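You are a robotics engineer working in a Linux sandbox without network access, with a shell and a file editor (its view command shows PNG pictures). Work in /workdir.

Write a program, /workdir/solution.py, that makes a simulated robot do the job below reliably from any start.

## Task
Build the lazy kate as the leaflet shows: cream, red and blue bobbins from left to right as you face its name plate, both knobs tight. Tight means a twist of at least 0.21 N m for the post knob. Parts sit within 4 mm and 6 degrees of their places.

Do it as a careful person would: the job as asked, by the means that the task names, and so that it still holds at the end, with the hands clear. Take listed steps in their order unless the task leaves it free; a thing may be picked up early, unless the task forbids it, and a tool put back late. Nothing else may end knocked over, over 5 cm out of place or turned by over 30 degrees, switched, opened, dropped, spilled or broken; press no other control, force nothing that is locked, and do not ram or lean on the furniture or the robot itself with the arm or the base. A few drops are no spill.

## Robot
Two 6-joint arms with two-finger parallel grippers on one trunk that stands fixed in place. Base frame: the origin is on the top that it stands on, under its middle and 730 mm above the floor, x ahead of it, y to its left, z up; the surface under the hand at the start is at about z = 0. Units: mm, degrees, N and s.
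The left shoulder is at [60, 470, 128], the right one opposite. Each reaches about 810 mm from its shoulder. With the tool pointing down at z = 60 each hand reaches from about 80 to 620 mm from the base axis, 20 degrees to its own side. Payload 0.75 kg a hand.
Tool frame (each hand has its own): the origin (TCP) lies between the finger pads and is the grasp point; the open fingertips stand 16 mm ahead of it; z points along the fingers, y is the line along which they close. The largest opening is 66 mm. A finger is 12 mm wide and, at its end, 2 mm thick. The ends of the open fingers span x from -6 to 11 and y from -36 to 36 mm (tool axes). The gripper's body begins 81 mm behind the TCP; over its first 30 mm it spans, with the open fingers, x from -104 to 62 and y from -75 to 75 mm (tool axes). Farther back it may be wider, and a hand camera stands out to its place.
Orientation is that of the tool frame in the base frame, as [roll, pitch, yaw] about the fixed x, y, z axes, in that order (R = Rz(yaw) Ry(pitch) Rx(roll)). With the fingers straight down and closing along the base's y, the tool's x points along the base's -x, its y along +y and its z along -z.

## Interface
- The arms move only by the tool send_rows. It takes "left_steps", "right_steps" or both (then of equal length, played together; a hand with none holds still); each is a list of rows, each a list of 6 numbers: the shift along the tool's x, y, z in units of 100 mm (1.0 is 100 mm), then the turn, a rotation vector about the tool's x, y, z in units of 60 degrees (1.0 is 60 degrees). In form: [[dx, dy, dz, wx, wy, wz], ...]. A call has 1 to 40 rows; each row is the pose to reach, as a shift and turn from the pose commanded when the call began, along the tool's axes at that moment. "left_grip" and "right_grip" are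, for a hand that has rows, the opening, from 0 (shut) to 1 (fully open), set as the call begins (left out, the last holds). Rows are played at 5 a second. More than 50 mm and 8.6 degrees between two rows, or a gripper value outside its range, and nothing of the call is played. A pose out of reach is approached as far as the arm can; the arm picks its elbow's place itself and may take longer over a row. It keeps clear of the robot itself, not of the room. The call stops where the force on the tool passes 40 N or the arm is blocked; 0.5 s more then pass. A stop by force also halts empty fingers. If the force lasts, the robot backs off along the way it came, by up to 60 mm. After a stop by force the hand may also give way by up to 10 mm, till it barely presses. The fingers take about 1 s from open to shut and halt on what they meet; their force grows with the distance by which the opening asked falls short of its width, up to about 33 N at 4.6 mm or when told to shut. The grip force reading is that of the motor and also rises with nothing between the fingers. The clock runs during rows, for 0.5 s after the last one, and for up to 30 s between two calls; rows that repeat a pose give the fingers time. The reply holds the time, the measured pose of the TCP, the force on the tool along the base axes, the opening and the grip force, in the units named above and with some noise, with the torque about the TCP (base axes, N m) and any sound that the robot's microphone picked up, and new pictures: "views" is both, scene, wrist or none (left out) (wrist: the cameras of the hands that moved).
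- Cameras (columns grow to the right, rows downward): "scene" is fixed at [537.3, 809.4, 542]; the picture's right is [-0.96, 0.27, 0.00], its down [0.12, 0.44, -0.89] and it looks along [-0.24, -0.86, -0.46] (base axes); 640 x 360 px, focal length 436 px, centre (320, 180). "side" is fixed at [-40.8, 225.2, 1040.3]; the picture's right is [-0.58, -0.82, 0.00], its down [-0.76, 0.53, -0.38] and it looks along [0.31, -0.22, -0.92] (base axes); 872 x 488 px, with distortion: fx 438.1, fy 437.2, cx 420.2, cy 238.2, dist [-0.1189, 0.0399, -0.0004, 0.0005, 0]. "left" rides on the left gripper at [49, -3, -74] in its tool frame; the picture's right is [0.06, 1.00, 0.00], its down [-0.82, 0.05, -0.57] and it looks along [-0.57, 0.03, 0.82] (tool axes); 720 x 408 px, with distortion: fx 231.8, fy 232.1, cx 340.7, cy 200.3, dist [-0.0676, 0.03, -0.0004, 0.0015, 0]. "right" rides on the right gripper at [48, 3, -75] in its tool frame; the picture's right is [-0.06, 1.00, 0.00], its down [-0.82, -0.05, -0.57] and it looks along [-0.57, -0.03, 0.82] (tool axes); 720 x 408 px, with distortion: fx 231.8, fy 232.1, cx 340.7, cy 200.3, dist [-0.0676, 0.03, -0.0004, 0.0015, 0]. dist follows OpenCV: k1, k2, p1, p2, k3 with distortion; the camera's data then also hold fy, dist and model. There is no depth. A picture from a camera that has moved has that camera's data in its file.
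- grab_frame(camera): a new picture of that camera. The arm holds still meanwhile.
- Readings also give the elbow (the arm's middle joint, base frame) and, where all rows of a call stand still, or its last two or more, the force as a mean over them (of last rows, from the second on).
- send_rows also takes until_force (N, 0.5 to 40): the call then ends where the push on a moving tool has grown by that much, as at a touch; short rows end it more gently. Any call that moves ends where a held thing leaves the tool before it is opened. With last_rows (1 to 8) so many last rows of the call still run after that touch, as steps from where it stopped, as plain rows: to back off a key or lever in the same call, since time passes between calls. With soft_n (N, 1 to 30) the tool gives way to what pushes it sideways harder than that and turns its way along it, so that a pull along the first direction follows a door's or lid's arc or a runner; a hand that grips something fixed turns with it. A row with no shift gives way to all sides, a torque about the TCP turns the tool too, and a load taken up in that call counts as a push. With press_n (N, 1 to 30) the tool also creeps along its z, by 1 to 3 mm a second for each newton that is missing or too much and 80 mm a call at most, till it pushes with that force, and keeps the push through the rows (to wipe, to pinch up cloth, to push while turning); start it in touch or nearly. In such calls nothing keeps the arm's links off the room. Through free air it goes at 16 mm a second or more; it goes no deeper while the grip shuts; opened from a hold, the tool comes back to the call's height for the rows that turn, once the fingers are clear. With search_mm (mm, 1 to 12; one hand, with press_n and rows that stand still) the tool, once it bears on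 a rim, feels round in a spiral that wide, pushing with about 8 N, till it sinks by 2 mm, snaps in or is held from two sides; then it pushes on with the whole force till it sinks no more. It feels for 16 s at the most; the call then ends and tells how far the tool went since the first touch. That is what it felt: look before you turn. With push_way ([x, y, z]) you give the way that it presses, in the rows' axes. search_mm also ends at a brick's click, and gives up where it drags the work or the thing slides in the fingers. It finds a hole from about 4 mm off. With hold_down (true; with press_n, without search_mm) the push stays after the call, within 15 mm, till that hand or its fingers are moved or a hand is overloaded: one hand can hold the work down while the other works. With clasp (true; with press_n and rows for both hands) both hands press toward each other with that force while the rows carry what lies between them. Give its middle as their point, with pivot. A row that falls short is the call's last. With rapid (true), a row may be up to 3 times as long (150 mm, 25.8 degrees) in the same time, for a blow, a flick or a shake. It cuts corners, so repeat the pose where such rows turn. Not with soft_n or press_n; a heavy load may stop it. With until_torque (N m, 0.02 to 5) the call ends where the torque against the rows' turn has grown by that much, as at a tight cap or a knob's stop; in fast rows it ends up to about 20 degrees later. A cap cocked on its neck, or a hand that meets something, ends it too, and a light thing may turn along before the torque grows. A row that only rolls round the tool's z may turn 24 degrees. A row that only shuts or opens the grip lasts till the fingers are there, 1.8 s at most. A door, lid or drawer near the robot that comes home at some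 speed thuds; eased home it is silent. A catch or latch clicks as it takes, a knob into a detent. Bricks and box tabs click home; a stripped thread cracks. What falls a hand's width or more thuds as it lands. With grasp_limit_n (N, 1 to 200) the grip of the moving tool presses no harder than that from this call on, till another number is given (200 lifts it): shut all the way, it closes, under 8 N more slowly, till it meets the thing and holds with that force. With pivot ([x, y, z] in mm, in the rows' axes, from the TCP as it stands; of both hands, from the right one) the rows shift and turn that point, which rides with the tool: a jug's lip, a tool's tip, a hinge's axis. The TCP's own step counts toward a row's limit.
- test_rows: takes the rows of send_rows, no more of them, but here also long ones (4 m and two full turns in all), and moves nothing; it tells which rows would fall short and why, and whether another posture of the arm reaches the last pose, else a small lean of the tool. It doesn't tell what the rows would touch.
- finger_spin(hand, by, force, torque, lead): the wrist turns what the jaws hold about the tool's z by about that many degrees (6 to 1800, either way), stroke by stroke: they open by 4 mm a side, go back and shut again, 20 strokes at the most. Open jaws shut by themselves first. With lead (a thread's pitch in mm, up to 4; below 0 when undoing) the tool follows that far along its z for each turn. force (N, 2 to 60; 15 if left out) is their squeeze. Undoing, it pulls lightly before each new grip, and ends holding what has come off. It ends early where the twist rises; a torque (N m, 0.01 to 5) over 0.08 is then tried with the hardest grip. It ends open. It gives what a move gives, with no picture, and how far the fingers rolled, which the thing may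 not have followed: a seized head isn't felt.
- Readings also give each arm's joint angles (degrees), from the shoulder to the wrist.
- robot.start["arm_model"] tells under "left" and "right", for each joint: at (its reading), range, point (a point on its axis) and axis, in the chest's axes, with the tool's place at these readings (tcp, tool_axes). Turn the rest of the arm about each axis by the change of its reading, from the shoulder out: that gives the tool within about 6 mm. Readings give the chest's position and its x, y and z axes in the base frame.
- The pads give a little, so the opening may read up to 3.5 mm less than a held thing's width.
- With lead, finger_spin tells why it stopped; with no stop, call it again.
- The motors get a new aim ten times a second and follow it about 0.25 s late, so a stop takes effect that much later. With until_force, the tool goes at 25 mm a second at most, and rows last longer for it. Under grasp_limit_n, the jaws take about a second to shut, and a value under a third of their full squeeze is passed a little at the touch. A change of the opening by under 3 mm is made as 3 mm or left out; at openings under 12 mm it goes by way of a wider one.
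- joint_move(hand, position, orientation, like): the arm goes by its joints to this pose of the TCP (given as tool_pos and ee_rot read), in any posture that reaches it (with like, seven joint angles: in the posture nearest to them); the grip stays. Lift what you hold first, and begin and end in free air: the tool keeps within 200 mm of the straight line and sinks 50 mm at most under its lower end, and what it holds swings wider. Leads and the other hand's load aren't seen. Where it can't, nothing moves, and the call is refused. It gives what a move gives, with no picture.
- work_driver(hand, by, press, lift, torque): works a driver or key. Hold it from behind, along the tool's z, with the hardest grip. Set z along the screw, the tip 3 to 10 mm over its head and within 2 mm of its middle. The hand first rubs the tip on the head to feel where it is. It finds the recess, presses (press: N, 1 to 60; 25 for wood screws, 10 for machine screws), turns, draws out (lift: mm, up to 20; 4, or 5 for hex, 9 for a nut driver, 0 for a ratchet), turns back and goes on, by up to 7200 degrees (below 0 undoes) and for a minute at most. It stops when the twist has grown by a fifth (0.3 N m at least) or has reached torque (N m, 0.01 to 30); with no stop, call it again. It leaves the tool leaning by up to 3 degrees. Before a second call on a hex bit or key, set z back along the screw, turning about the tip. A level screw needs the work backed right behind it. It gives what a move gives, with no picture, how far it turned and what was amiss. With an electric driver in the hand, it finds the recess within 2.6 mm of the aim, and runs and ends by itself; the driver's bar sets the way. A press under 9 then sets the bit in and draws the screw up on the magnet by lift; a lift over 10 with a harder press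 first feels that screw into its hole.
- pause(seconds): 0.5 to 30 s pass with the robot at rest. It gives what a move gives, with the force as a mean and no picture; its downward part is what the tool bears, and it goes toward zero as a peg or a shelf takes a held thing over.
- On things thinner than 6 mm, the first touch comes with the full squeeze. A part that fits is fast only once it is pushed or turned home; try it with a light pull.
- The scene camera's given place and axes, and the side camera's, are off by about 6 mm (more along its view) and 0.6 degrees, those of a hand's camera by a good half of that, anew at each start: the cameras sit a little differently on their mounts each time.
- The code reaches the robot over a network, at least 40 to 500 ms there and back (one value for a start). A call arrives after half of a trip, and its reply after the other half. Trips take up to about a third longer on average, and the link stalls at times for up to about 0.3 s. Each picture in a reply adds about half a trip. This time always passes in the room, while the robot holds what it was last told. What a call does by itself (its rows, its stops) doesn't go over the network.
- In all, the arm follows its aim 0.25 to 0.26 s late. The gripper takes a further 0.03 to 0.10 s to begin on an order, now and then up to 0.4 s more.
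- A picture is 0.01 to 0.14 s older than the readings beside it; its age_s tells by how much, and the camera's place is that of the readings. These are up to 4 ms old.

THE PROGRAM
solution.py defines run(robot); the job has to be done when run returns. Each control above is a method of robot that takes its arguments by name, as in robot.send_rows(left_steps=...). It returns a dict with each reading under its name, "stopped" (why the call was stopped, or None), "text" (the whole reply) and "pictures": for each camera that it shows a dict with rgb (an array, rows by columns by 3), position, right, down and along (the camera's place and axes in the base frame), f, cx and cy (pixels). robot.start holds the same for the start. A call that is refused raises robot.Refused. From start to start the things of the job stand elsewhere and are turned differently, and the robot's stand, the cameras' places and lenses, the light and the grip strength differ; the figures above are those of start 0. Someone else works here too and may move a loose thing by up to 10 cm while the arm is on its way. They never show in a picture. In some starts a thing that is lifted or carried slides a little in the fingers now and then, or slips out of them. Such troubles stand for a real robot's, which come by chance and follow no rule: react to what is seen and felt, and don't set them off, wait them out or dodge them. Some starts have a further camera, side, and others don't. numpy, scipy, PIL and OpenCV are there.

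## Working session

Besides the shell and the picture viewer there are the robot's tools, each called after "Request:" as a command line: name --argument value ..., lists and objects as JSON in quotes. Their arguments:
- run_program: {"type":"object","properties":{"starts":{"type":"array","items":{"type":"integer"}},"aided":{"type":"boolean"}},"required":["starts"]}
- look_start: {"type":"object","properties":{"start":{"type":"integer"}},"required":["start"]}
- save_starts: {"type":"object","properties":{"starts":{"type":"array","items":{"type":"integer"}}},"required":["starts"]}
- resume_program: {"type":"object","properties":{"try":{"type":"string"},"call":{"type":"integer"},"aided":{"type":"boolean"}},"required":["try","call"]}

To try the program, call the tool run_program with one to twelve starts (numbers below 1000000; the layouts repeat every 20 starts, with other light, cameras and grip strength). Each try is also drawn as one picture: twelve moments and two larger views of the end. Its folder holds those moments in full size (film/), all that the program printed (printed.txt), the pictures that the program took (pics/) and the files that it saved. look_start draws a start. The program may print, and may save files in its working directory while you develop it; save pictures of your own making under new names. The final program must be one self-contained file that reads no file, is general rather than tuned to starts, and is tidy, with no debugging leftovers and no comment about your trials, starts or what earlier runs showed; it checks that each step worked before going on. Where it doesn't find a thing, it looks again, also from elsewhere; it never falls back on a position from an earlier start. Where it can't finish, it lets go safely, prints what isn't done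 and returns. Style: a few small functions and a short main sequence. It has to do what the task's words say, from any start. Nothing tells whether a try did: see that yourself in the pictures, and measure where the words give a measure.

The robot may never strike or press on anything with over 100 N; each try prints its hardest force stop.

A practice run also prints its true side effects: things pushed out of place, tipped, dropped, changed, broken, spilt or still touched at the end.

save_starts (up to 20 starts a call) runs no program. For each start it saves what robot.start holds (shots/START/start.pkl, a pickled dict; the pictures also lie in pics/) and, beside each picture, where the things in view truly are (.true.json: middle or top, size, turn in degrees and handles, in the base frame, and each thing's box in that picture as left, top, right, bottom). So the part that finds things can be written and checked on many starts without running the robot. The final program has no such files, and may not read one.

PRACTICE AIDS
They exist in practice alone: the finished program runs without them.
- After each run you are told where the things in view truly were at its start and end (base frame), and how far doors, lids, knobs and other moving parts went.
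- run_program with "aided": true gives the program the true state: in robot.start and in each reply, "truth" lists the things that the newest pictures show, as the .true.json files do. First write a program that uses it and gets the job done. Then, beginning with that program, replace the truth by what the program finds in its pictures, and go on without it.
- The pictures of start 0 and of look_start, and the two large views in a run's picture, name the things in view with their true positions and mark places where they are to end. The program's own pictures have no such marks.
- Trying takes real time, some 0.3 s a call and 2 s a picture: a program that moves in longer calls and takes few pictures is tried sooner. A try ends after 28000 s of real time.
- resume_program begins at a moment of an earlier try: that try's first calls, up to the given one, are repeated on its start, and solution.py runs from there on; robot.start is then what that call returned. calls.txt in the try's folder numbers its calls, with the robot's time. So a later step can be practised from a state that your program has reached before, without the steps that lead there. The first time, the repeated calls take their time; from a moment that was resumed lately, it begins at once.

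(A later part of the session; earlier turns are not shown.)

```bash
cd /workdir/dev; wc -l src/*; cat src/10_geometry.py src/20_kit.py src/30_arm.py
```

```text
  191 src/10_geometry.py
  145 src/20_kit.py
  184 src/30_arm.py
  251 src/40_vision.py
   79 src/45_finding.py
  211 src/50_bench.py
  122 src/60_plan.py
  361 src/70_work.py
 1544 total
"""Build the lazy kate with two arms.

The hand cameras first survey the kit board; fitting the board's and the base's edges in those
pictures calibrates both arms.  Every part is then found by its colour, gripped, measured in the
hand by both cameras, fitted, and looked at again where it should sit.

Poses are 4x4 matrices in the base frame, in mm and degrees.
"""
import heapq
import itertools
from collections import namedtuple

import cv2
import numpy as np
from numpy.linalg import inv, norm
from scipy.linalg import block_diag
from scipy.spatial import ConvexHull
from scipy.spatial.transform import Rotation

X, Y, Z = np.eye(3)
RAD = np.pi / 180


class Trouble(Exception):
    """A step did not work out."""


class Lost(Exception):
    """The job cannot go on."""


# ---------------------------------------------------------------- geometry

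def turn(vector):
    return cv2.Rodrigues(np.array(vector, float) * RAD)[0]


def turn_of(R):
    return Rotation.from_matrix(R).as_rotvec(degrees=True)


def pose(place=(0, 0, 0), R=np.eye(3)):
    T = np.eye(4)
    T[:3, :3], T[:3, 3] = R, place
    return T


def apply(T, points):
    return np.asarray(points) @ T[:3, :3].T + T[:3, 3]


def nudge(T, by):
    """T shifted by by[:3] and turned about its own origin by by[3:], in base axes."""
    return pose(T[:3, 3] + by[:3], turn(by[3:]) @ T[:3, :3])


def gap(A, B):
    """The nudge that takes B to A."""
    return np.r_[A[:3, 3] - B[:3, 3], turn_of(A[:3, :3] @ B[:3, :3].T)]


def shifted(T, by):
    return pose(T[:3, 3] + by, T[:3, :3])


def at_height(T, z):
    return shifted(T, Z * (z - T[2, 3]))


def heading_of(way):
    return np.arctan2(way[1], way[0]) / RAD


def pointing(heading, tilt):
    """Tool axes with the fingers tilted from straight down toward a heading."""
    return turn(Z * heading) @ turn(-Y * tilt) @ np.diag([-1., 1, -1])


class Solid:
    """A convex body.  Each row of edges: point, tangent, the two faces' normals, way inward."""

    def __init__(self, corners, colour=None, step=2.0):
        self.corners, self.colour = np.array(corners, float), colour
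        hull = ConvexHull(self.corners)
        self.planes = np.unique(hull.equations.round(5), axis=0)
        self.middle = self.corners.mean(0)
        self.radius = norm(self.corners - self.middle, axis=1).max()
        rows = []
        for face, others in enumerate(hull.neighbors):
            for k, other in enumerate(others):
                n1, n2 = hull.equations[face, :3], hull.equations[other, :3]
                if other > face and n1 @ n2 < 0.9999:
                    a, b = self.corners[np.delete(hull.simplices[face], k)]
                    count = int(norm(b - a) / step) + 1
                    rows += [np.r_[a + (b - a) * (i + 0.5) / count, (b - a) / norm(b - a), n1, n2, -n1 - n2]
                             for i in range(count)]
        self.edges = np.array(rows)
        cells = np.unique((self.edges[:, :3] / (3 * step)).round(), axis=0, return_index=True)[1]
        self.frame = np.vstack([self.corners, self.edges[cells, :3]])

    def distance(self, points):
        return (points @ self.planes[:, :3].T + self.planes[:, 3]).max(-1)

    def hides(self, eye, points, slack):
        """Whether the lines from the eye to the points pass through this solid."""
        near = self.planes[:, :3] @ eye + self.planes[:, 3] + slack
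        far = points @ self.planes[:, :3].T + self.planes[:, 3] + slack
        cross = near / np.where(near == far, 1e-9, near - far)
        enter = np.where((near > 0) & (far <= 0), cross, 0).max(1)
        leave = np.where((near <= 0) & (far > 0), cross, 1).min(1)
        return (enter < leave) & ~((near > 0) & (far > 0)).any(1)


def box(xs, ys, zs, colour=None, step=2.0):
    return Solid(list(itertools.product(xs, ys, zs)), colour, step)


def block(width, zs, colour=None, at=(0, 0)):
    half = np.array([-width, width]) / 2
    return box(at[0] + half, at[1] + half, zs, colour)


def turned(profile, colour=None, sides=24, step=2.0):
    """A solid of revolution about z from (diameter, z) pairs."""
    angles = np.arange(sides) * 2 * np.pi / sides
    return Solid([(d / 2 * np.cos(a), d / 2 * np.sin(a), z) for d, z in profile for a in angles], colour, step)


def hole(width, y, z, up=1, square=False):
    """Edge rows for the mouth of a hole in a face that looks up or down."""
    if square:
        outs = np.repeat([X, Y, -X, -Y], 5, axis=0)
        slide = np.tile(np.linspace(-0.3, 0.3, 5), 4) * width
    else:
        outs = np.array([turn(Z * a) @ X for a in range(0, 360, 24)])
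        slide = np.zeros(len(outs))
    return np.array([np.r_[out * width / 2 + np.cross(Z, out) * s + (0, y, z), np.cross(Z, out), Z * up, Z * up, out]
                     for out, s in zip(outs, slide)])


class Thing:
    """Solids that move together, with the holes that can be seen in the first of them."""

    def __init__(self, name, solids, holes=(), T=np.eye(4)):
        self.name, self.solids, self.T = name, solids, T
        sets = [(solids[0], rows) for rows in holes] + [(solid, solid.edges) for solid in solids]
        self.edges = np.vstack([rows for _, rows in sets])
        self.colours = np.concatenate([[solid.colour or ''] * len(rows) for solid, rows in sets])

    def placed(self, T=None):
        return [(solid, self.T if T is None else T) for solid in self.solids]


def solids_of(things):
    return [pair for thing in things for pair in thing.placed()]


class Obstacles:
    """A list of (solid, pose), made ready for many questions."""

    def __init__(self, placed):
        self.placed = [(solid, inv(T), apply(T, solid.frame)) for solid, T in placed]
        self.low = np.array([frame.min(0) for _, _, frame in self.placed]).reshape(-1, 3)
        self.high = np.array([frame.max(0) for _, _, frame in self.placed]).reshape(-1, 3)

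    def clearance(self, movers, enough=15.0):
        """The least distance from these (solid, pose) pairs, counted up to `enough`."""
        least = enough
        for a, A in movers:
            corners = apply(A, a.corners)
            apart = np.maximum(self.low - corners.max(0), corners.min(0) - self.high).max(1)
            for k in np.flatnonzero(apart < max(least, 0)):
                b, back, frame = self.placed[k]
                distance = min(b.distance(apply(back @ A, a.frame)).min(), a.distance(apply(inv(A), frame)).min())
                least = min(least, max(distance, apart[k]) if apart[k] > 0 else distance)
        return least


def hidden(eye, points, placed, slack=0.4):
    """Which points lie behind one of the (solid, pose) pairs."""
    covered = np.zeros(len(points), bool)
    rays = (points - eye) / norm(points - eye, axis=1)[:, None]
    for solid, T in placed:
        toward = apply(T, solid.middle) - eye
        near = np.flatnonzero(~covered & (toward @ toward - np.maximum(rays @ toward, 0) ** 2 < (solid.radius + 3) ** 2))
        if len(near):
            back = inv(T)
            covered[near] = solid.hides(apply(back, eye), apply(back, points[near]), slack)
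    return covered


# ---------------------------------------------------------------- the kit

BOARD_TOP, BASE_TOP = 9.0, 42.0
ROD_HOLES, POST_HOLES = (72, 0, -72), (132, -132)      # from left to right, facing the name plate
STANDS = {'rod': [(60, y, 86) for y in (-225, -285, -345)], 'post': [(-110, y, 90.5) for y in (230, -230)]}
BASE_ON_BOARD = pose((-30, 0, 0))
UPRIGHT, ON_SIDE, UPSIDE_DOWN = np.eye(3), turn(Y * 90), turn(X * 180)


def make_board():
    solids = [box((-165, 165), (-440, 440), (8.4, BOARD_TOP), 'green', 5), box((-164, 164), (-439, 439), (-20, 8.5), step=5)]
    solids += [block(28, (BOARD_TOP, 37), 'wood', at) for at in STANDS['rod']]
    solids += [block(34, (BOARD_TOP, 33), 'wood', at) for at in STANDS['post']]
    solids += [box((83, 107), (y - 5, y + 5), (BOARD_TOP, 15)) for y in (100, -100)]
    return Thing('board', solids)


def make_base():
    holes = [hole(8.4, y, BASE_TOP) for y in ROD_HOLES] + [hole(15, y, BASE_TOP, square=True) for y in POST_HOLES]
    return Thing('base', [box((-55, 55), (-155, 155), (17, BASE_TOP), 'wood')], holes)


def make_easel():
    """The leaflet's stand behind the board, in the board's frame."""
    leaflet = Solid([(x, y, z) for y in (-220, 220) for x, z in ((178, 66), (178, 88), (378, 352), (420, 352), (420, 66))], step=8)
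    return Thing('easel', [leaflet] + [box((191, 420), (y - 14, y + 14), (0, 66), step=8) for y in (200, -200)])


def make_room():
    """The table top, the robot's trunk, and walls that may stand at the table's ends."""
    trunk = [turned([(125, 0), (125, 120)], step=8), turned([(70, 120), (70, 900)], step=12)]
    walls = [box((-400, 800), (side * 615, side * 700), (0, 900), step=100) for side in (-1, 1)]
    return Thing('room', [box((-100, 800), (-700, 700), (-50, 0), step=100)] + trunk + walls)


def grasp(tilt, height, pad, cost=0.0, heading=0):
    """A tool pose in a part's frame: the point `pad` (tool x, z) lies on the part's axis at that height."""
    return pose(Z * height, pointing(heading, tilt)) @ pose((-pad[0], 0, -pad[1])), cost


def tip_grasps(tilts, height, heading=0):
    """Grasps with the very fingertips, for flat things."""
    return [grasp(tilt, height, (4 + np.clip(tilt / 10, -4, 4), 14.5), abs(tilt - 20) / 40, heading) for tilt in tilts]


class Part(Thing):
    """A loose part, with its origin in its middle and z along its holes or its length."""

    rests = (UPRIGHT,)          # ways in which it can lie
    leans = ()                  # further turns from these in which it may be found
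    spins = range(0, 360, 15)   # turns about z that leave it alike
    reversible = True           # whether it is alike upside down
    spare_grasps = []           # further grasps, only for setting it down elsewhere or another way up
    onto = None                 # the kind of part that it is put onto
    drops = (0,)                # how far above its seat it may be let go
    width = seat = entry = 0.0  # where it is gripped; heights of its middle in place, and as it starts to go on

    def __init__(self, name, colour, solids, holes=()):
        super().__init__(name, solids, holes)
        self.colour, self.fitted, self.views = colour, False, []
        self.corners = np.vstack([solid.corners for solid in solids])

    def straighten(self):
        """Choose among its alike poses the one with z, and then x, pointing most upward."""
        if self.reversible and self.T[2, 2] < 0:
            self.T = self.T @ pose(R=UPSIDE_DOWN)
        if len(self.spins) > 4:
            self.T = self.T @ pose(R=turn(Z * np.arctan2(self.T[2, 1], self.T[2, 0]) / RAD))

    def alike(self, T):
        flips = (UPRIGHT, UPSIDE_DOWN) if self.reversible else (UPRIGHT,)
        return [T @ pose(R=flip @ turn(Z * spin)) for flip in flips for spin in self.spins]

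    def as_gripped(self):
        """The poses that it may have once the fingers have shut on it, each with a cost."""
        return [(up, shifted(T, Z * up)) for T in self.alike(self.T) for up in (0, 1.5)]


class Rod(Part):
    width, seat, entry, rests = 8.0, 93.0, 119.0, (ON_SIDE,)
    grasps = [grasp(tilt, 50, (4, depth), abs(tilt - 35) / 40 + (depth - 4) / 4) for tilt in (20, 35, 50, 65) for depth in (4, 15.5)]

    def __init__(self):
        super().__init__('rod', 'steel', [turned([(5, -77), (8, -75), (8, 75), (5, 77)], 'steel', 16)])


class Whorl(Part):
    width, seat, entry, onto, drops = 35.5, 47.0, 175.0, 'rod', (6, 20, 35, 50, 65)
    leans = (X * 25, X * -25, Y * 25, Y * -25)
    grasps = tip_grasps((-20, 0, 15, 30, 40, 48), -2)

    def __init__(self):
        super().__init__('whorl', 'brown', [turned([(35.5, -5), (35.5, 5)], 'brown')], [hole(10, 0, 5 * s, s) for s in (1, -1)])


class Bobbin(Part):
    width, seat, entry, onto, rests, drops = 55.0, 98.0, 216.0, 'rod', (UPRIGHT, ON_SIDE), (0, 15, 30)
    grasps = [grasp(tilt, 22, (4, 6), abs(tilt - 40) / 40) for tilt in (15, 30, 45, 60, 72)]

    def __init__(self, colour):
        solids = [turned([(55.2, 41 * s), (55.2, 46 * s)], 'wood') for s in (1, -1)] + [turned([(52.8, -41), (52.8, 41)], colour)]
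        super().__init__(colour + ' bobbin', colour, solids, [hole(10, 0, 46 * s, s) for s in (1, -1)])


class Post(Part):
    width, seat, entry, rests, leans = 22.0, 100.0, 121.5, (ON_SIDE,), (X * 180,)
    spins, reversible = (0, 90, 180, 270), False
    grasps = [grasp(tilt, 38, (4, depth), abs(tilt - 25) / 40 + (depth - 4) / 4) for tilt in (-20, 0, 15, 30, 45, 60) for depth in (4, 9)]

    def __init__(self):
        tenon = Solid([(x * w, y * w, z) for w, z in ((7.2, -58), (7.2, -77.5), (5.7, -79.5)) for x in (-1, 1) for y in (-1, 1)], 'wood')
        super().__init__('post', 'wood', [block(21.8, (-58, 52.5), 'wood'), tenon, turned([(8, 52.5), (8, 79.5)], 'steel', 16)])


class Rail(Part):
    width, seat, entry, onto, spins = 26.0, 159.5, 186.5, 'post', (0, 180)
    leans = [Y * angle for angle in (-40, -20, 20, 40, 90)]
    grasps = tip_grasps((0, 10, 20, 30, 40), -3, 90)
    spare_grasps = [(shifted(G, Y * y), cost + abs(y) / 40) for G, cost in grasps for y in (-126, -70, 70, 126)]

    def __init__(self):
        holes = [hole(10.2 if y in ROD_HOLES else 9.3, y, 7 * s, s) for y in ROD_HOLES + POST_HOLES for s in (1, -1)]
        super().__init__('rail', 'brown', [box((-13, 13), (-150, 150), (-7, 7), 'brown')], holes)

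    def as_gripped(self):
        """A steep rail is gripped across its corners; a hand that leans sideways tips a flat one over an edge."""
        if 0.4 < abs(self.T[2, 0]) < 0.85:
            return [(0, T) for T in self.alike(self.T @ pose(R=turn(Y * 28 * np.sign(self.T[2, 0]))))]
        tipped = [(abs(roll) / 6, pose((np.sign(roll) * 13, 0, -7), turn(Y * roll)) @ pose((np.sign(roll) * -13, 0, 7)))
                  for roll in (0, 6, -6, 11, -11)]
        return [(cost, T) for cost, tip in tipped for T in self.alike(self.T @ tip)]


class Knob(Part):
    width, seat, entry, onto, reversible = 27.0, 175.5, 188.5, 'post', False
    leans = [turn(Z * heading) @ X * tilt for tilt in (35, 90) for heading in range(0, 360, 60)] + [X * 180]
    grasps = [grasp(0, -5, (0, 16))]
    spare_grasps = [grasp(tilt, 3, (4, depth), abs(abs(tilt - 90) - 45) / 40 + (depth - 10) / 4)
                    for tilt in (-35, 0, 25, 45, 55, 90, 125, 135, 145, -135) for depth in (10, 13.5)]

    def __init__(self):
        solids = [turned([(27, -3), (27, 9)], 'black'), turned([(14.5, -9), (14.5, -3)], 'brass', 16)]
        super().__init__('knob', 'black', solids, [hole(13.5, 0, 9), hole(14.7, 0, -3, -1)])


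# ---------------------------------------------------------------- the arms

UPPER_ARM, FOREARM, HAND = np.array([60., 0, 300]), 300.0, 199.7
JOINT_AXES = (Z, Y, Y, X, Y, X)
JOINT_LOW = np.array([-170, -70, 22, -110, 14, -168])
JOINT_HIGH = np.array([170, 66, 168, 110, 119, 168])
WRIST_TO_TOOL = pose(X * HAND, turn(Y * 90))
ELBOW_ROOM = 70     # how far an elbow may swing outward of its shoulder: a wall may stand there
MAX_OPENING = 66.0
CAMERA = np.array([48.5, 0, -74.5])


def finger_solids(side):
    tip = [(x, side * y, 16) for x in (-0.8, 9.2) for y in (0, 1.7)]
    root = [(x, side * y, -30) for x in (-17, 18) for y in (0, 22)]
    return [Solid(tip + root, 'black', 1.5), box((-25, 28), (0, side * 25), (-81, -30), step=4)]


FINGERS = {side: finger_solids(side) for side in (-1, 1)}
GRIPPER = [box((-28, 28), (-74, 74), (-105, -80), step=4), box((-104, -30), (-23, 23), (-138, -92), step=4),
           box((28, 62), (-14, 14), (-93, -71), step=4), box((-32, 32), (-40, 40), (-225, -105), step=5)]
UPPER_LINK = box((-30, 75), (-35, 35), (100, 325), step=8)
FORE_LINK = box((0, 300), (-35, 35), (-30, 30), step=8)
ARM_FOOT = [turned([(228, -128), (228, -106)], step=5), turned([(160, -106), (160, -48), (130, 45)], step=5)]


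def hand_solids(T, opening):
    fingers = [(solid, T @ pose(Y * side * opening / 2)) for side in (-1, 1) for solid in FINGERS[side]]
    return fingers + [(solid, T) for solid in GRIPPER]


def link_poses(root, q):
    """The frames after each of the six joints."""
    frames = [root]
    for offset, axis, angle in zip((0 * X, 0 * X, UPPER_ARM, X * FOREARM, 0 * X, 0 * X), JOINT_AXES, q - [0, 0, 90, 0, 0, 0]):
        frames.append(frames[-1] @ pose(offset, turn(axis * angle)))
    return frames[1:]


def forward(root, q):
    return link_poses(root, q)[-1] @ WRIST_TO_TOOL


def inverse(root, T):
    """Joint angles for a tool pose, elbow up; an arm that is too short is given stretched."""
    W = inv(root) @ T @ inv(WRIST_TO_TOOL)
    x, y, z = W[:3, 3]
    reach, upper = norm(W[:3, 3]), norm(UPPER_ARM)
    rise = np.arcsin(z / reach)
    up = (rise + np.arccos(np.clip((upper ** 2 + reach ** 2 - FOREARM ** 2) / (2 * upper * reach), -1, 1))) / RAD
    fore = (rise - np.arccos(np.clip((FOREARM ** 2 + reach ** 2 - upper ** 2) / (2 * FOREARM * reach), -1, 1))) / RAD
    waist, shoulder = np.arctan2(y, x) / RAD, np.arctan2(UPPER_ARM[2], UPPER_ARM[0]) / RAD - up
    M = (turn(Z * waist) @ turn(-Y * fore)).T @ W[:3, :3]
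    wrist = np.arctan2(M[1, 0], -M[2, 0]), np.arccos(np.clip(M[0, 0], -1, 1)), np.arctan2(M[0, 1], M[0, 2])
    return np.r_[waist, shoulder, 90 - shoulder - fore, np.array(wrist) / RAD]


def timed(root, path, pace):
    """Rows along a path of joint postures that start and end gently."""
    tools = [forward(root, q) for q in path]
    legs = [max(norm(gap(B, A)[:3]) / pace, norm(gap(B, A)[3:]) / 6.5, np.abs(b - a).max() / 7, 1e-6)
            for A, B, a, b in zip(tools, tools[1:], path, path[1:])]
    marks = np.r_[0, np.cumsum(legs)]
    count = int(np.ceil(marks[-1])) + (2 if marks[-1] > 1 else 0)
    speeds = np.minimum(np.minimum(np.arange(1, count + 1), np.arange(count, 0, -1)) / 2, 1)
    return [np.array([np.interp(t, marks, column) for column in path.T]) for t in np.cumsum(speeds) / speeds.sum() * marks[-1]]


class Arm:
    """One arm.  Joint angles are as read; tool poses are true ones, by the calibration."""

    # joint offsets, the arm's foot (shift, tilt), the camera's mount (shift, turn)
    ERROR_SPREAD = np.array([2, 2, 2, 4, 4, 5] + [8, 8, 4, 0.7, 0.7] + [5, 5, 7, 0.5, 0.5, 0.5])

    def __init__(self, robot, side):
        self.robot, self.side = robot, side
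        self.root = pose(np.add(robot.start['arm_model'][side]['point'][1], robot.start['chest position']))
        self.outward = np.sign(self.root[1, 3])
        self.error, self.green = np.zeros(17), None
        self.load, self.grip = None, None       # the part in the hand and its pose in the tool frame
        self.read(robot.start)
        self.aim = self.q.copy()                # what the joints were last told
        self.sag = np.zeros(6)                  # how far they rest from their aim, friction aside
        self.way = np.zeros(6)                  # which way each was last driven

    def read(self, reply):
        angles = Rotation.from_euler('xyz', reply[self.side + '_ee_rot'], degrees=True)
        self.q = inverse(self.root, pose(reply[self.side + '_tool_pos'], angles.as_matrix()))
        self.opening = reply[self.side + '_opening']
        if self.load:
            self.load.T = self.tool() @ self.grip

    def hold(self, part):
        self.load, self.grip = part, inv(self.tool()) @ part.T

    def true_root(self):
        return nudge(self.root, np.r_[self.error[6:11], 0])

    def links(self, q):
        return link_poses(self.true_root(), q + self.error[:6])

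    def tool(self, q=None):
        return self.links(self.q if q is None else q)[-1] @ WRIST_TO_TOOL

    def joints(self, T):
        return inverse(self.true_root(), T) - self.error[:6]

    def allows(self, q, margin=0):
        if np.any(q < JOINT_LOW + margin) or np.any(q > JOINT_HIGH - margin):
            return False
        forward_lean = (turn(Y * q[1]) @ UPPER_ARM)[0]
        return forward_lean > 0 or forward_lean * np.sin(q[0] * RAD) * self.outward < ELBOW_ROOM

    def solids(self, q=None, opening=None):
        links = self.links(self.q if q is None else q)
        hand = hand_solids(links[-1] @ WRIST_TO_TOOL, self.opening if opening is None else opening)
        return hand + [(FORE_LINK, links[2]), (UPPER_LINK, links[1])]

    def friction(self, q):
        """Half the angle by which each joint's aim can change before the joint follows."""
        lever = norm(self.tool(q)[:2, 3] - self.root[:2, 3])
        return np.array([0.1, 0.1 + lever / 1100, 0.3, 0.04, 0.04, 0.04])

    def send(self, aims, opening=None, **options):
        """Play joint aims as the rows of one call.  Gives the reply."""
        start = inv(forward(self.root, self.aim))
        steps = [start @ forward(self.root, q) for q in aims]
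        options[self.side + '_steps'] = [np.r_[S[:3, 3] / 100, turn_of(S[:3, :3]) / 60].tolist() for S in steps]
        if opening is not None:
            options[self.side + '_grip'] = float(np.clip(opening / MAX_OPENING, 0, 1))
        reply = self.robot.send_rows(**options)
        self.read(reply)
        self.aim = self.q.copy() if reply['stopped'] else np.array(aims[-1])
        if reply['stopped'] and not ('until_torque' in options and 'torque' in reply['stopped']):
            raise Trouble('the %s arm was stopped: %s' % (self.side, reply['stopped']))
        return reply

    def roll(self, angle, pace, **options):
        """Turn the last joint alone, by `pace` degrees a row, and rest there.  Gives the reply."""
        angles = np.linspace(self.aim[5], angle, int(abs(angle - self.aim[5]) / pace) + 2)[1:]
        return self.send([np.r_[self.aim[:5], a] for a in (*angles, angle, angle, angle)], **options)

    def set_opening(self, opening):
        self.send([self.aim] * (2 + int(abs(self.opening - opening) / 13)), opening)

    def follow(self, path, pace=35.0, touching=False, opening=None):
        """Move through joint postures, allowing for sag and friction; pace is in mm a row."""
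        path, before = np.array([self.q, *path]), self.q
        last = path[-1] - path[max(len(path) - 4, 0)]
        self.way = np.where(np.abs(last) > 0.1, np.sign(last), self.way)
        lead = self.sag + self.way * self.friction(path[-1])
        aims = timed(self.root, np.vstack([self.aim, path[1:] + lead]), pace)
        while len(aims) > 30:
            self.send(aims[:25], opening)
            aims = aims[25:]
        self.send(aims + aims[-1:], opening)
        if not touching:
            self.sag += (path[-1] - self.q) * (1 if np.abs(self.q - before).max() > 5 else 0.6)

    def swing(self, q, opening=None):
        self.follow(np.linspace(self.q, q, 9)[1:], opening=opening)

    def straight(self, T):
        """Joint postures along the straight way to T."""
        start = self.tool()
        step = gap(T, start)
        count = int(max(norm(step[:3]) / 8, norm(step[3:]) / 3)) + 1
        return [self.joints(nudge(start, step * (k + 1) / count)) for k in range(count)]

    def move(self, T, pace=15.0, **options):
        path = self.straight(T)
        if not all(self.allows(q, -6) for q in path):
            raise Trouble('the %s arm cannot move there in a straight line' % self.side)
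        self.follow(path, pace, **options)

    def settle(self, T, within=1.0, tries=3):
        """Correct the pose until the tool rests at T."""
        for _ in range(tries):
            miss = gap(T, self.tool())
            if norm(miss[:3]) < within and norm(miss[3:]) < 0.7:
                break
            self.move(T)
```

```bash
cd /workdir/dev; cat src/70_work.py; cat m1.py
```

```text
# ---------------------------------------------------------------- taking and leaving

def carry(arm, T, pace=15.0, **options):
    """Move the part in the hand straight to a pose."""
    arm.move(T @ inv(arm.grip), pace, **options)


def holds(arm, part):
    return -5.5 < arm.opening - part.width < 3


def check_hold(arm, part):
    if not holds(arm, part):
        raise Trouble('the %s is not in the %s hand' % (part.name, arm.side))


def confirm(bench, arm, part):
    """Refit a loose part with a picture from where the hand is.  Gives the correction."""
    before, others, view = part.T, bench.things(part), bench.look(arm)
    try_pose([view] + nearest_views(part.views, before[:3, 3], others, 3), part, before, others, (3, 3, 1, 3, 3, 3), (12, 8, 5, 3, 2))
    share, count = support([view], part, others + [part])
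    say('confirm', part.name, share, count, gap(part.T, before))
    if share < 0.42 or count < 15:
        part.T = before
        raise Trouble('the %s is not where it was' % part.name)
    return part.T @ inv(before)


def pick_up(bench, plan):
    """Grip the part and lift it; False if it lies so differently that the plan no longer holds."""
    part, arm, stance = plan.part, plan.arm, plan.take
    bench.travel(arm, arm.joints(backed(stance.T @ plan.grasp)), stance.opening)
    source = confirm(bench, arm, part) @ stance.T
    if norm(gap(source, stance.T)[:3]) > 5 or norm((source - stance.T)[:3, 2]) > 0.15:
        return False
    tool = source @ plan.grasp
    arm.move(backed(tool, 0.2), 12)
    arm.settle(backed(tool, 0.2), 1.5, 2)
    arm.move(tool, 5, touching=True)
    miss = gap(tool, arm.tool())
    arm.set_opening(0)
    say('grip', miss, arm.opening)
    check_hold(arm, part)
    arm.load, arm.grip = part, pose(apply(inv(arm.tool()), source[:3, 3]) * (1, 0, 1), plan.grasp[:3, :3].T)
    arm.move(shifted(arm.tool(), Z * LIFT), 7)
    check_hold(arm, part)
    return True


def let_go(arm, opening):
    arm.load = None
    arm.set_opening(opening)
    arm.move(backed(arm.tool()), 10)


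def set_down(bench, arm, stance):
    part = arm.load
    bench.travel(arm, arm.joints(shifted(stance.T, Z * LIFT) @ inv(arm.grip)))
    measure(bench, arm, [bench.look(arm)])
    carry(arm, shifted(stance.T, Z * 8))
    carry(arm, shifted(stance.T, Z * -2), 4, touching=True)
    let_go(arm, stance.opening)
    part.T, part.views = stance.T, [bench.look(arm)]


def put_aside(bench, arm):
    """Set the part in the hand down on the board, if its grip allows that."""
    part = arm.load
    spots = [spot for R in part.rests for spot in free_spots(bench, part, R)[:16]]
    goals = [(0, T) for spot in spots for T in part.alike(spot)]
    if goals and (stance := leaving_stance(bench, arm, goals, spots[0][2, 3] + LIFT)):
        set_down(bench, arm, stance)


def draw_nearer(bench, rail):
    """Draw a rail that lies too near the leaflet toward the robot with the open fingertips."""
    across = np.cross(rail.T[:3, 1], Z)
    across *= np.sign(across[0]) / norm(across)
    edge = max(apply(rail.T, rail.corners * (1, 0, 1)), key=lambda point: point[2] + 0.4 * point @ across)
    pull = across * max(apply(inv(bench.board.T), rail.T[:3, 3])[0] - 120, 20)
    for tilt, slide in itertools.product((30, 37, 44, 51), (0, 35, -35)):
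        tip = edge + across * 6 - Z * 4 + rail.T[:3, 1] * slide
        start = pose(tip, pointing(heading_of(across), tilt)) @ pose((-9, 0, -16))
        for arm in sorted(bench.arms, key=lambda arm: norm(arm.root[:3, 3] - tip)):
            site = Site(bench, arm, rail, [(0, shifted(rail.T, Z * 3))], 0)
            if min(site.room(T, 0, MAX_OPENING) for T in (start, shifted(start, -pull))) > 3:
                bench.park(bench.other(arm))
                bench.travel(arm, arm.joints(backed(start)), MAX_OPENING)
                confirm(bench, arm, rail)
                arm.move(shifted(start, Z * 8), 10)
                arm.move(shifted(start, Z * -4), 4, touching=True)
                say('press', gap(arm.tool(), start), tilt, slide)
                arm.move(shifted(start, Z * -4 - pull - across * 2), 4, touching=True)
                say('pulled', gap(arm.tool(), shifted(start, -pull)))
                arm.move(shifted(arm.tool(), Z * 15), 5)
                arm.move(backed(arm.tool()))
                rail.T = shifted(rail.T, -pull)
                return bench.find_again(rail)
    raise Trouble('no hand gets at the rail')


# ---------------------------------------------------------------- fitting

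def play_of(mates):
    """The spreads of rods or posts that may lean in their holes."""
    return {mate: pivoted(mate.T, at_height(mate.T, BASE_TOP - 10)[:3, 3], UPRIGHT, (0.4, 0.4, 0.3, 1, 1, 0.5)) for mate in mates}


def measure(bench, arm, views, mates=()):
    """Fit the part in the hand, the base and the part's mates.  Gives how well the views agree."""
    part, tool, base = arm.load, arm.tool(), bench.base.T
    held, others = part.T, bench.things(part)
    pad = apply(tool, (4, 0, 10))
    spread, fits = pivoted(held, pad, tool[:3, :3], (5, 1, 5, 1, 8, 1)), []
    for drop, swing in itertools.product((0, 10), (0, 12, -12, 25, -25)):
        guess = pose(pad - Z * drop, turn(tool[:3, 1] * swing)) @ shifted(held, -pad)
        share, T = try_pose(views, part, guess, others, spread, (14, 10, 7, 5, 3, 2))
        fits.append((share - 0.05 * bool(fits), T))
        if fits[0][0] > 0.6:
            break
    part.T = max(fits, key=lambda fit: fit[0])[1]
    adjust(views, others + [part], {part: spread, bench.base: on_table(0.7, 0.2), **play_of(mates)}, (8, 5, 3, 2, 2))
    for each in bench.parts:
        if each.fitted and each not in mates:
            each.T = bench.base.T @ inv(base) @ each.T
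    arm.hold(part)
    share = support(views, part, others + [part])[0]
    say('measure', share, len(fits), gap(part.T, held), 'base', gap(bench.base.T, base)[[0, 1, 5]], support(views, bench.base, others + [part])[0])
    return share


def lined_up(bench, part, y):
    """The seat as the mates truly stand, turned as nearly like the part as may be."""
    seat, mates = bench.seat(part, y), bench.mates(part, y)
    if mates:
        tops = np.array([apply(mate.T, Z * 77) for mate in mates])
        seat = pose((*tops.mean(0)[:2], seat[2, 3]), seat[:3, :3])
        if len(mates) > 1:
            seat[:3, :3] = turn(Z * (heading_of(tops[0] - tops[1]) + 90))
    seat = min(part.alike(seat), key=lambda T: norm(gap(T, part.T)[3:]))
    return nudge(seat, np.r_[0, 0, 0, 0, 0, gap(part.T, seat)[5]]) if len(part.spins) > 4 else seat


def watch(bench, arm, y, stance, headings):
    """Bring the other hand's camera to see, from the side, where the part is to go in."""
    part, mates = arm.load, bench.mates(arm.load, y)
    down = stance.T @ inv(arm.grip)
    ways = [at_height(down, z) for z in np.linspace(down[2, 3], arm.tool()[2, 3], 4)] + [backed(down)]
    swept = [pair for T in ways for pair in arm.solids(arm.joints(T), MAX_OPENING)]
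    mouth = np.r_[stance.T[:2, 3], part.entry + part.corners[:, 2].min() + 3]
    unlike = [heading_of(down[:3, 1]) - 90] * 2 + headings[-1:]
    return bench.look_at(bench.other(arm), mouth, 0.25, subject=[part, bench.base, *mates], keep_clear=swept, unlike=unlike, slopes=(15, 30, 45))


def line_up(bench, arm, y, stance, headings):
    """Bring the part in the hand to just above its mouth; False if it has slid or is not seen well."""
    part, helper, grip = arm.load, bench.other(arm), arm.grip
    side = watch(bench, arm, y, stance, headings)
    say('watch', side and side.eye, side and side.heading - heading_of(arm.tool()[:3, 1]) + 90)
    headings += [side.heading] if side else []
    for moves in range(5):
        check_hold(arm, part)
        before = part.T
        share = measure(bench, arm, [bench.look(arm)] + ([bench.look(helper) if moves else side] if side else []), bench.mates(part, y))
        if share < 0.35 or norm(gap(arm.grip, grip)[3:]) > 6 or norm(gap(arm.grip, grip)[:3]) > 10:
            return False
        hover = at_height(lined_up(bench, part, y), part.entry + 4)
        if moves and norm(gap(part.T, before)[:3]) < 1.5 and norm(gap(hover, part.T)[:2]) < 0.6 + 0.2 * moves:
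            break
        carry(arm, hover, 8)
        arm.settle(hover @ inv(arm.grip), 0.8)
    return True


def sink(arm, T, pace, slack):
    """Lower the part in the hand toward a pose, and tell whether it gets within `slack` of that height."""
    carry(arm, T, pace, touching=True)
    say('sink', T[2, 3], gap(arm.load.T, T))
    return arm.load.T[2, 3] < T[2, 3] + slack


def lower(bench, arm, y, stance):
    """Slide the part home from just above its mouth and let go; False if it sticks."""
    part, height = arm.load, stance.T[2, 3]
    goal = lined_up(bench, part, y)
    if not sink(arm, at_height(goal, part.entry - 9), 3, 4.5):
        return False
    goal[:2, 3] = bench.seat(part, y)[:2, 3]
    ways = np.array([0 * X, X, -X, Y, -Y]) * 3
    any(sink(arm, shifted(at_height(goal, part.entry - 18), way), 3, 5) for way in ways)
    depth, slack = (3, 7) if height <= part.seat else (0, 15)
    if not any(sink(arm, shifted(at_height(goal, height - depth), way), 7, slack) for way in ways):
        return False
    let_go(arm, stance.opening)
    return True


def twist_of(arm, reply):
    """The torque with which the thing in the hand resists a clockwise turn."""
    return -np.dot(reply[arm.side + '_wrist_torque'], arm.tool()[:3, 2])


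def tighten(arm, slack):
    """Turn on in small steps until the twist is TIGHT over that of a free knob; False at the wrist's end."""
    passed = 0
    while arm.aim[5] < STROKE and passed < 2:
        twist = twist_of(arm, arm.roll(arm.aim[5] + (1 if passed else 4), 5)) - slack
        say('twist', arm.q[5], twist * 100)
        passed = passed + 1 if twist > TIGHT else 0
    return passed == 2


def screw_on(bench, arm, y, stance):
    """Start the knob on its stud and turn it down, stroke by stroke, until it is tight."""
    knob = arm.load
    goal = lined_up(bench, knob, y)
    carry(arm, at_height(goal, knob.entry - 10), 3, touching=True)
    say('on stud', gap(knob.T, goal)[:3])
    bench.park(bench.other(arm))
    arm.roll(STROKE, 12, until_torque=0.25)
    say('started', gap(knob.T, goal)[:3])
    if knob.T[2, 3] > knob.entry - 4.5:
        return False
    arm.load, free = None, []
    for _ in range(14):
        arm.set_opening(stance.opening)
        arm.roll(-STROKE, 20)
        arm.settle(pose(goal[:3, 3] + Z * 13, pointing(heading_of(arm.tool()[:3, 1]) - 90, 0)), 1.2, 2)
        arm.set_opening(0)
        check_hold(arm, knob)
        reply = arm.roll(STROKE, 12, until_torque=0.15)
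        say('stroke', arm.q[5], twist_of(arm, reply) * 100, arm.tool()[:3, 3] - goal[:3, 3])
        if not reply['stopped']:
            free.append(twist_of(arm, reply))
        elif tighten(arm, np.clip(np.median(free or [0.05]), 0, 0.15)):
            knob.T = goal
            let_go(arm, stance.opening)
            return True
    raise Trouble('a knob does not come tight')


def insert(bench, arm, y):
    """Put the part in the hand into or onto its place."""
    part, headings = arm.load, []
    for _ in range(5):
        bench.park(bench.other(arm))
        stance = leaving_stance(bench, arm, seat_goals(part, bench.seat(part, y)), part.entry + HOVER)
        if not stance:
            break
        bench.travel(arm, arm.joints(at_height(stance.T, part.entry + HOVER) @ inv(arm.grip)))
        if line_up(bench, arm, y, stance, headings) and (screw_on if part.name == 'knob' else lower)(bench, arm, y, stance):
            return
        carry(arm, at_height(part.T, part.entry + HOVER), 7)
    raise Trouble('the %s does not go into its place' % part.name)


def is_seated(bench, part, y, views):
    """Whether the views show the part in its place; they also show how its mates lean now."""
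    seat, others, before = bench.seat(part, y), bench.things(part), part.T
    share, T = try_pose(views, part, seat, others, (2, 2, 2, 1, 1, 1), (9, 6, 4, 3, 2))
    part.fitted = share > SURE and norm(gap(T, seat)[:2]) < 4 and abs(gap(T, seat)[2]) < 3
    if not part.fitted:
        part.T = before
    elif mates := bench.mates(part, y):
        adjust(views, others + [part], play_of(mates), (12, 8, 5, 3, 2), [part, bench.base])
    say('seated', share, gap(T, seat), [(apply(m.T, Z * 77) - seat[:3, 3])[:2].round(1) for m in bench.mates(part, y)])
    return part.fitted


def is_stuck(bench, part, views):
    """Whether the views show the part somewhere between its mouth and its seat."""
    before = part.T
    heights = np.arange(part.entry, part.seat, -8)
    share, T = max((try_pose(views, part, at_height(before, z), bench.things(part), (3, 3, 4, 5, 5, 3)) for z in heights), key=lambda fit: fit[0])
    say('stuck', share, T[:3, 3])
    part.T, part.views = T if share > 0.55 else before, views
    return share > 0.55


# ---------------------------------------------------------------- the job

STROKE = 150    # the wrist turns from -STROKE to STROKE degrees
TIGHT = 0.34    # N m; well over the 0.21 that is asked for
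STEPS = ([('rod', y) for y in ROD_HOLES] + [('whorl', y) for y in ROD_HOLES]
         + list(zip(('cream bobbin', 'red bobbin', 'blue bobbin'), ROD_HOLES))
         + [('post', y) for y in POST_HOLES] + [('rail', 0)] + [('knob', y) for y in POST_HOLES])


def take_stock(bench):
    bobbins = [Bobbin(colour) for colour in ('red', 'blue', 'cream')]
    for part in [Post(), Post(), Rod(), Rod(), Rod(), *bobbins, Rail(), Whorl(), Whorl(), Whorl(), Knob(), Knob()]:
        if not bench.find(part, bench.views):
            bench.search(part)


def choose(bench, name, y):
    """A plan for a loose part of this name, and whether it leads to the seat or only to a better place."""
    parts = sorted((part for part in bench.parts if part.name == name and not part.fitted),
                   key=lambda part: norm((part.T - bench.seat(part, y))[:2, 3]))
    if plans := [plan for part in parts if (plan := fitting_plan(bench, part, bench.seat(part, y)))]:
        return min(plans, key=lambda plan: plan.cost), True
    for part in parts:
        if plan := staging_plan(bench, part, bench.seat(part, y)):
            return plan, False
    if name != 'rail':
        raise Lost('a %s lies where no hand can grip it' % name)
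    return Plan(0, parts[0], None, None, None, None), False


def recover(bench, part, y):
    """Sort things out after a mishap with this part."""
    for arm in bench.arms:
        if arm.load and not holds(arm, part):
            arm.load = None
        if not arm.load and arm.opening < part.width + 5:
            let_go(arm, min(part.width + 12, MAX_OPENING))
    for arm in bench.arms:
        if arm.load:
            if norm((part.T - bench.seat(part, y))[:2, 3]) < 15:
                carry(arm, at_height(part.T, part.entry + HOVER), 7)
            bench.park(bench.other(arm))
            return put_aside(bench, arm)
    seat = bench.seat(part, y)
    if norm((part.T - seat)[:2, 3]) < 15:
        views = bench.look_round(seat[:3, 3], [part, *bench.mates(part, y)], slopes=(25, 45))
        if is_seated(bench, part, y, views) or is_stuck(bench, part, views):
            return
    bench.find_again(part)


def fit(bench, name, y, only_ready=False):
    """One step of the leaflet, tried again after mishaps; or only bring the part to where it can be gripped."""
    part, troubled = None, False
    for _ in range(10):
        try:
            if troubled and part:
                recover(bench, part, y)
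            troubled, arm = False, next((arm for arm in bench.arms if arm.load), None)
            if not arm:
                bench.park_both()
                if part and part.fitted:
                    return
                plan, direct = choose(bench, name, y)
                part, arm = plan.part, plan.arm
                say('PLAN', part.name, direct, arm and arm.side, plan.cost, part.T[:3, 3], plan.leave and plan.leave.T[:3, 3])
                if direct and only_ready:
                    return
                if not arm:
                    draw_nearer(bench, part)
                    continue
                if not pick_up(bench, plan):
                    continue
                if not direct:
                    set_down(bench, arm, plan.leave)
                    continue
            insert(bench, arm, y)
            troubled = not is_seated(bench, part, y, [bench.look(each) for each in bench.arms])
        except Trouble as trouble:
            say('TROUBLE', trouble)
            troubled = True
    raise Lost('the %s could not be fitted' % name)
ROBOT = []
def say(*a):
    t = ' '.join('%.2f' % x if isinstance(x, float) else str(np.round(x, 1)) if isinstance(x, np.ndarray) else str(x) for x in a)
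    r = ROBOT[0]; r.trace.append('%d t%.0f %s' % (len(r.log) - 1, r.now(), t))
    if len(ROBOT) > 1: r.note(**{'state': state(ROBOT[1])})
def state(b):
    return dict(board=b.board.T, base=b.base.T, arms=[dict(error=a.error, green=a.green, sag=a.sag.copy(), way=a.way.copy(), aim=a.aim.copy(), grip=a.grip, load=b.parts.index(a.load) if a.load in b.parts else None) for a in b.arms],
                parts=[(p.name, p.T, p.fitted) for p in b.parts])
def main(robot):
    ROBOT.append(robot)
    bench = Bench(robot); ROBOT.append(bench)
    bench.calibrate()
    take_stock(bench)
    fit(bench, 'rail', 0, only_ready=True)
    for name, y in STEPS:
        fit(bench, name, y)
    print('done')
```

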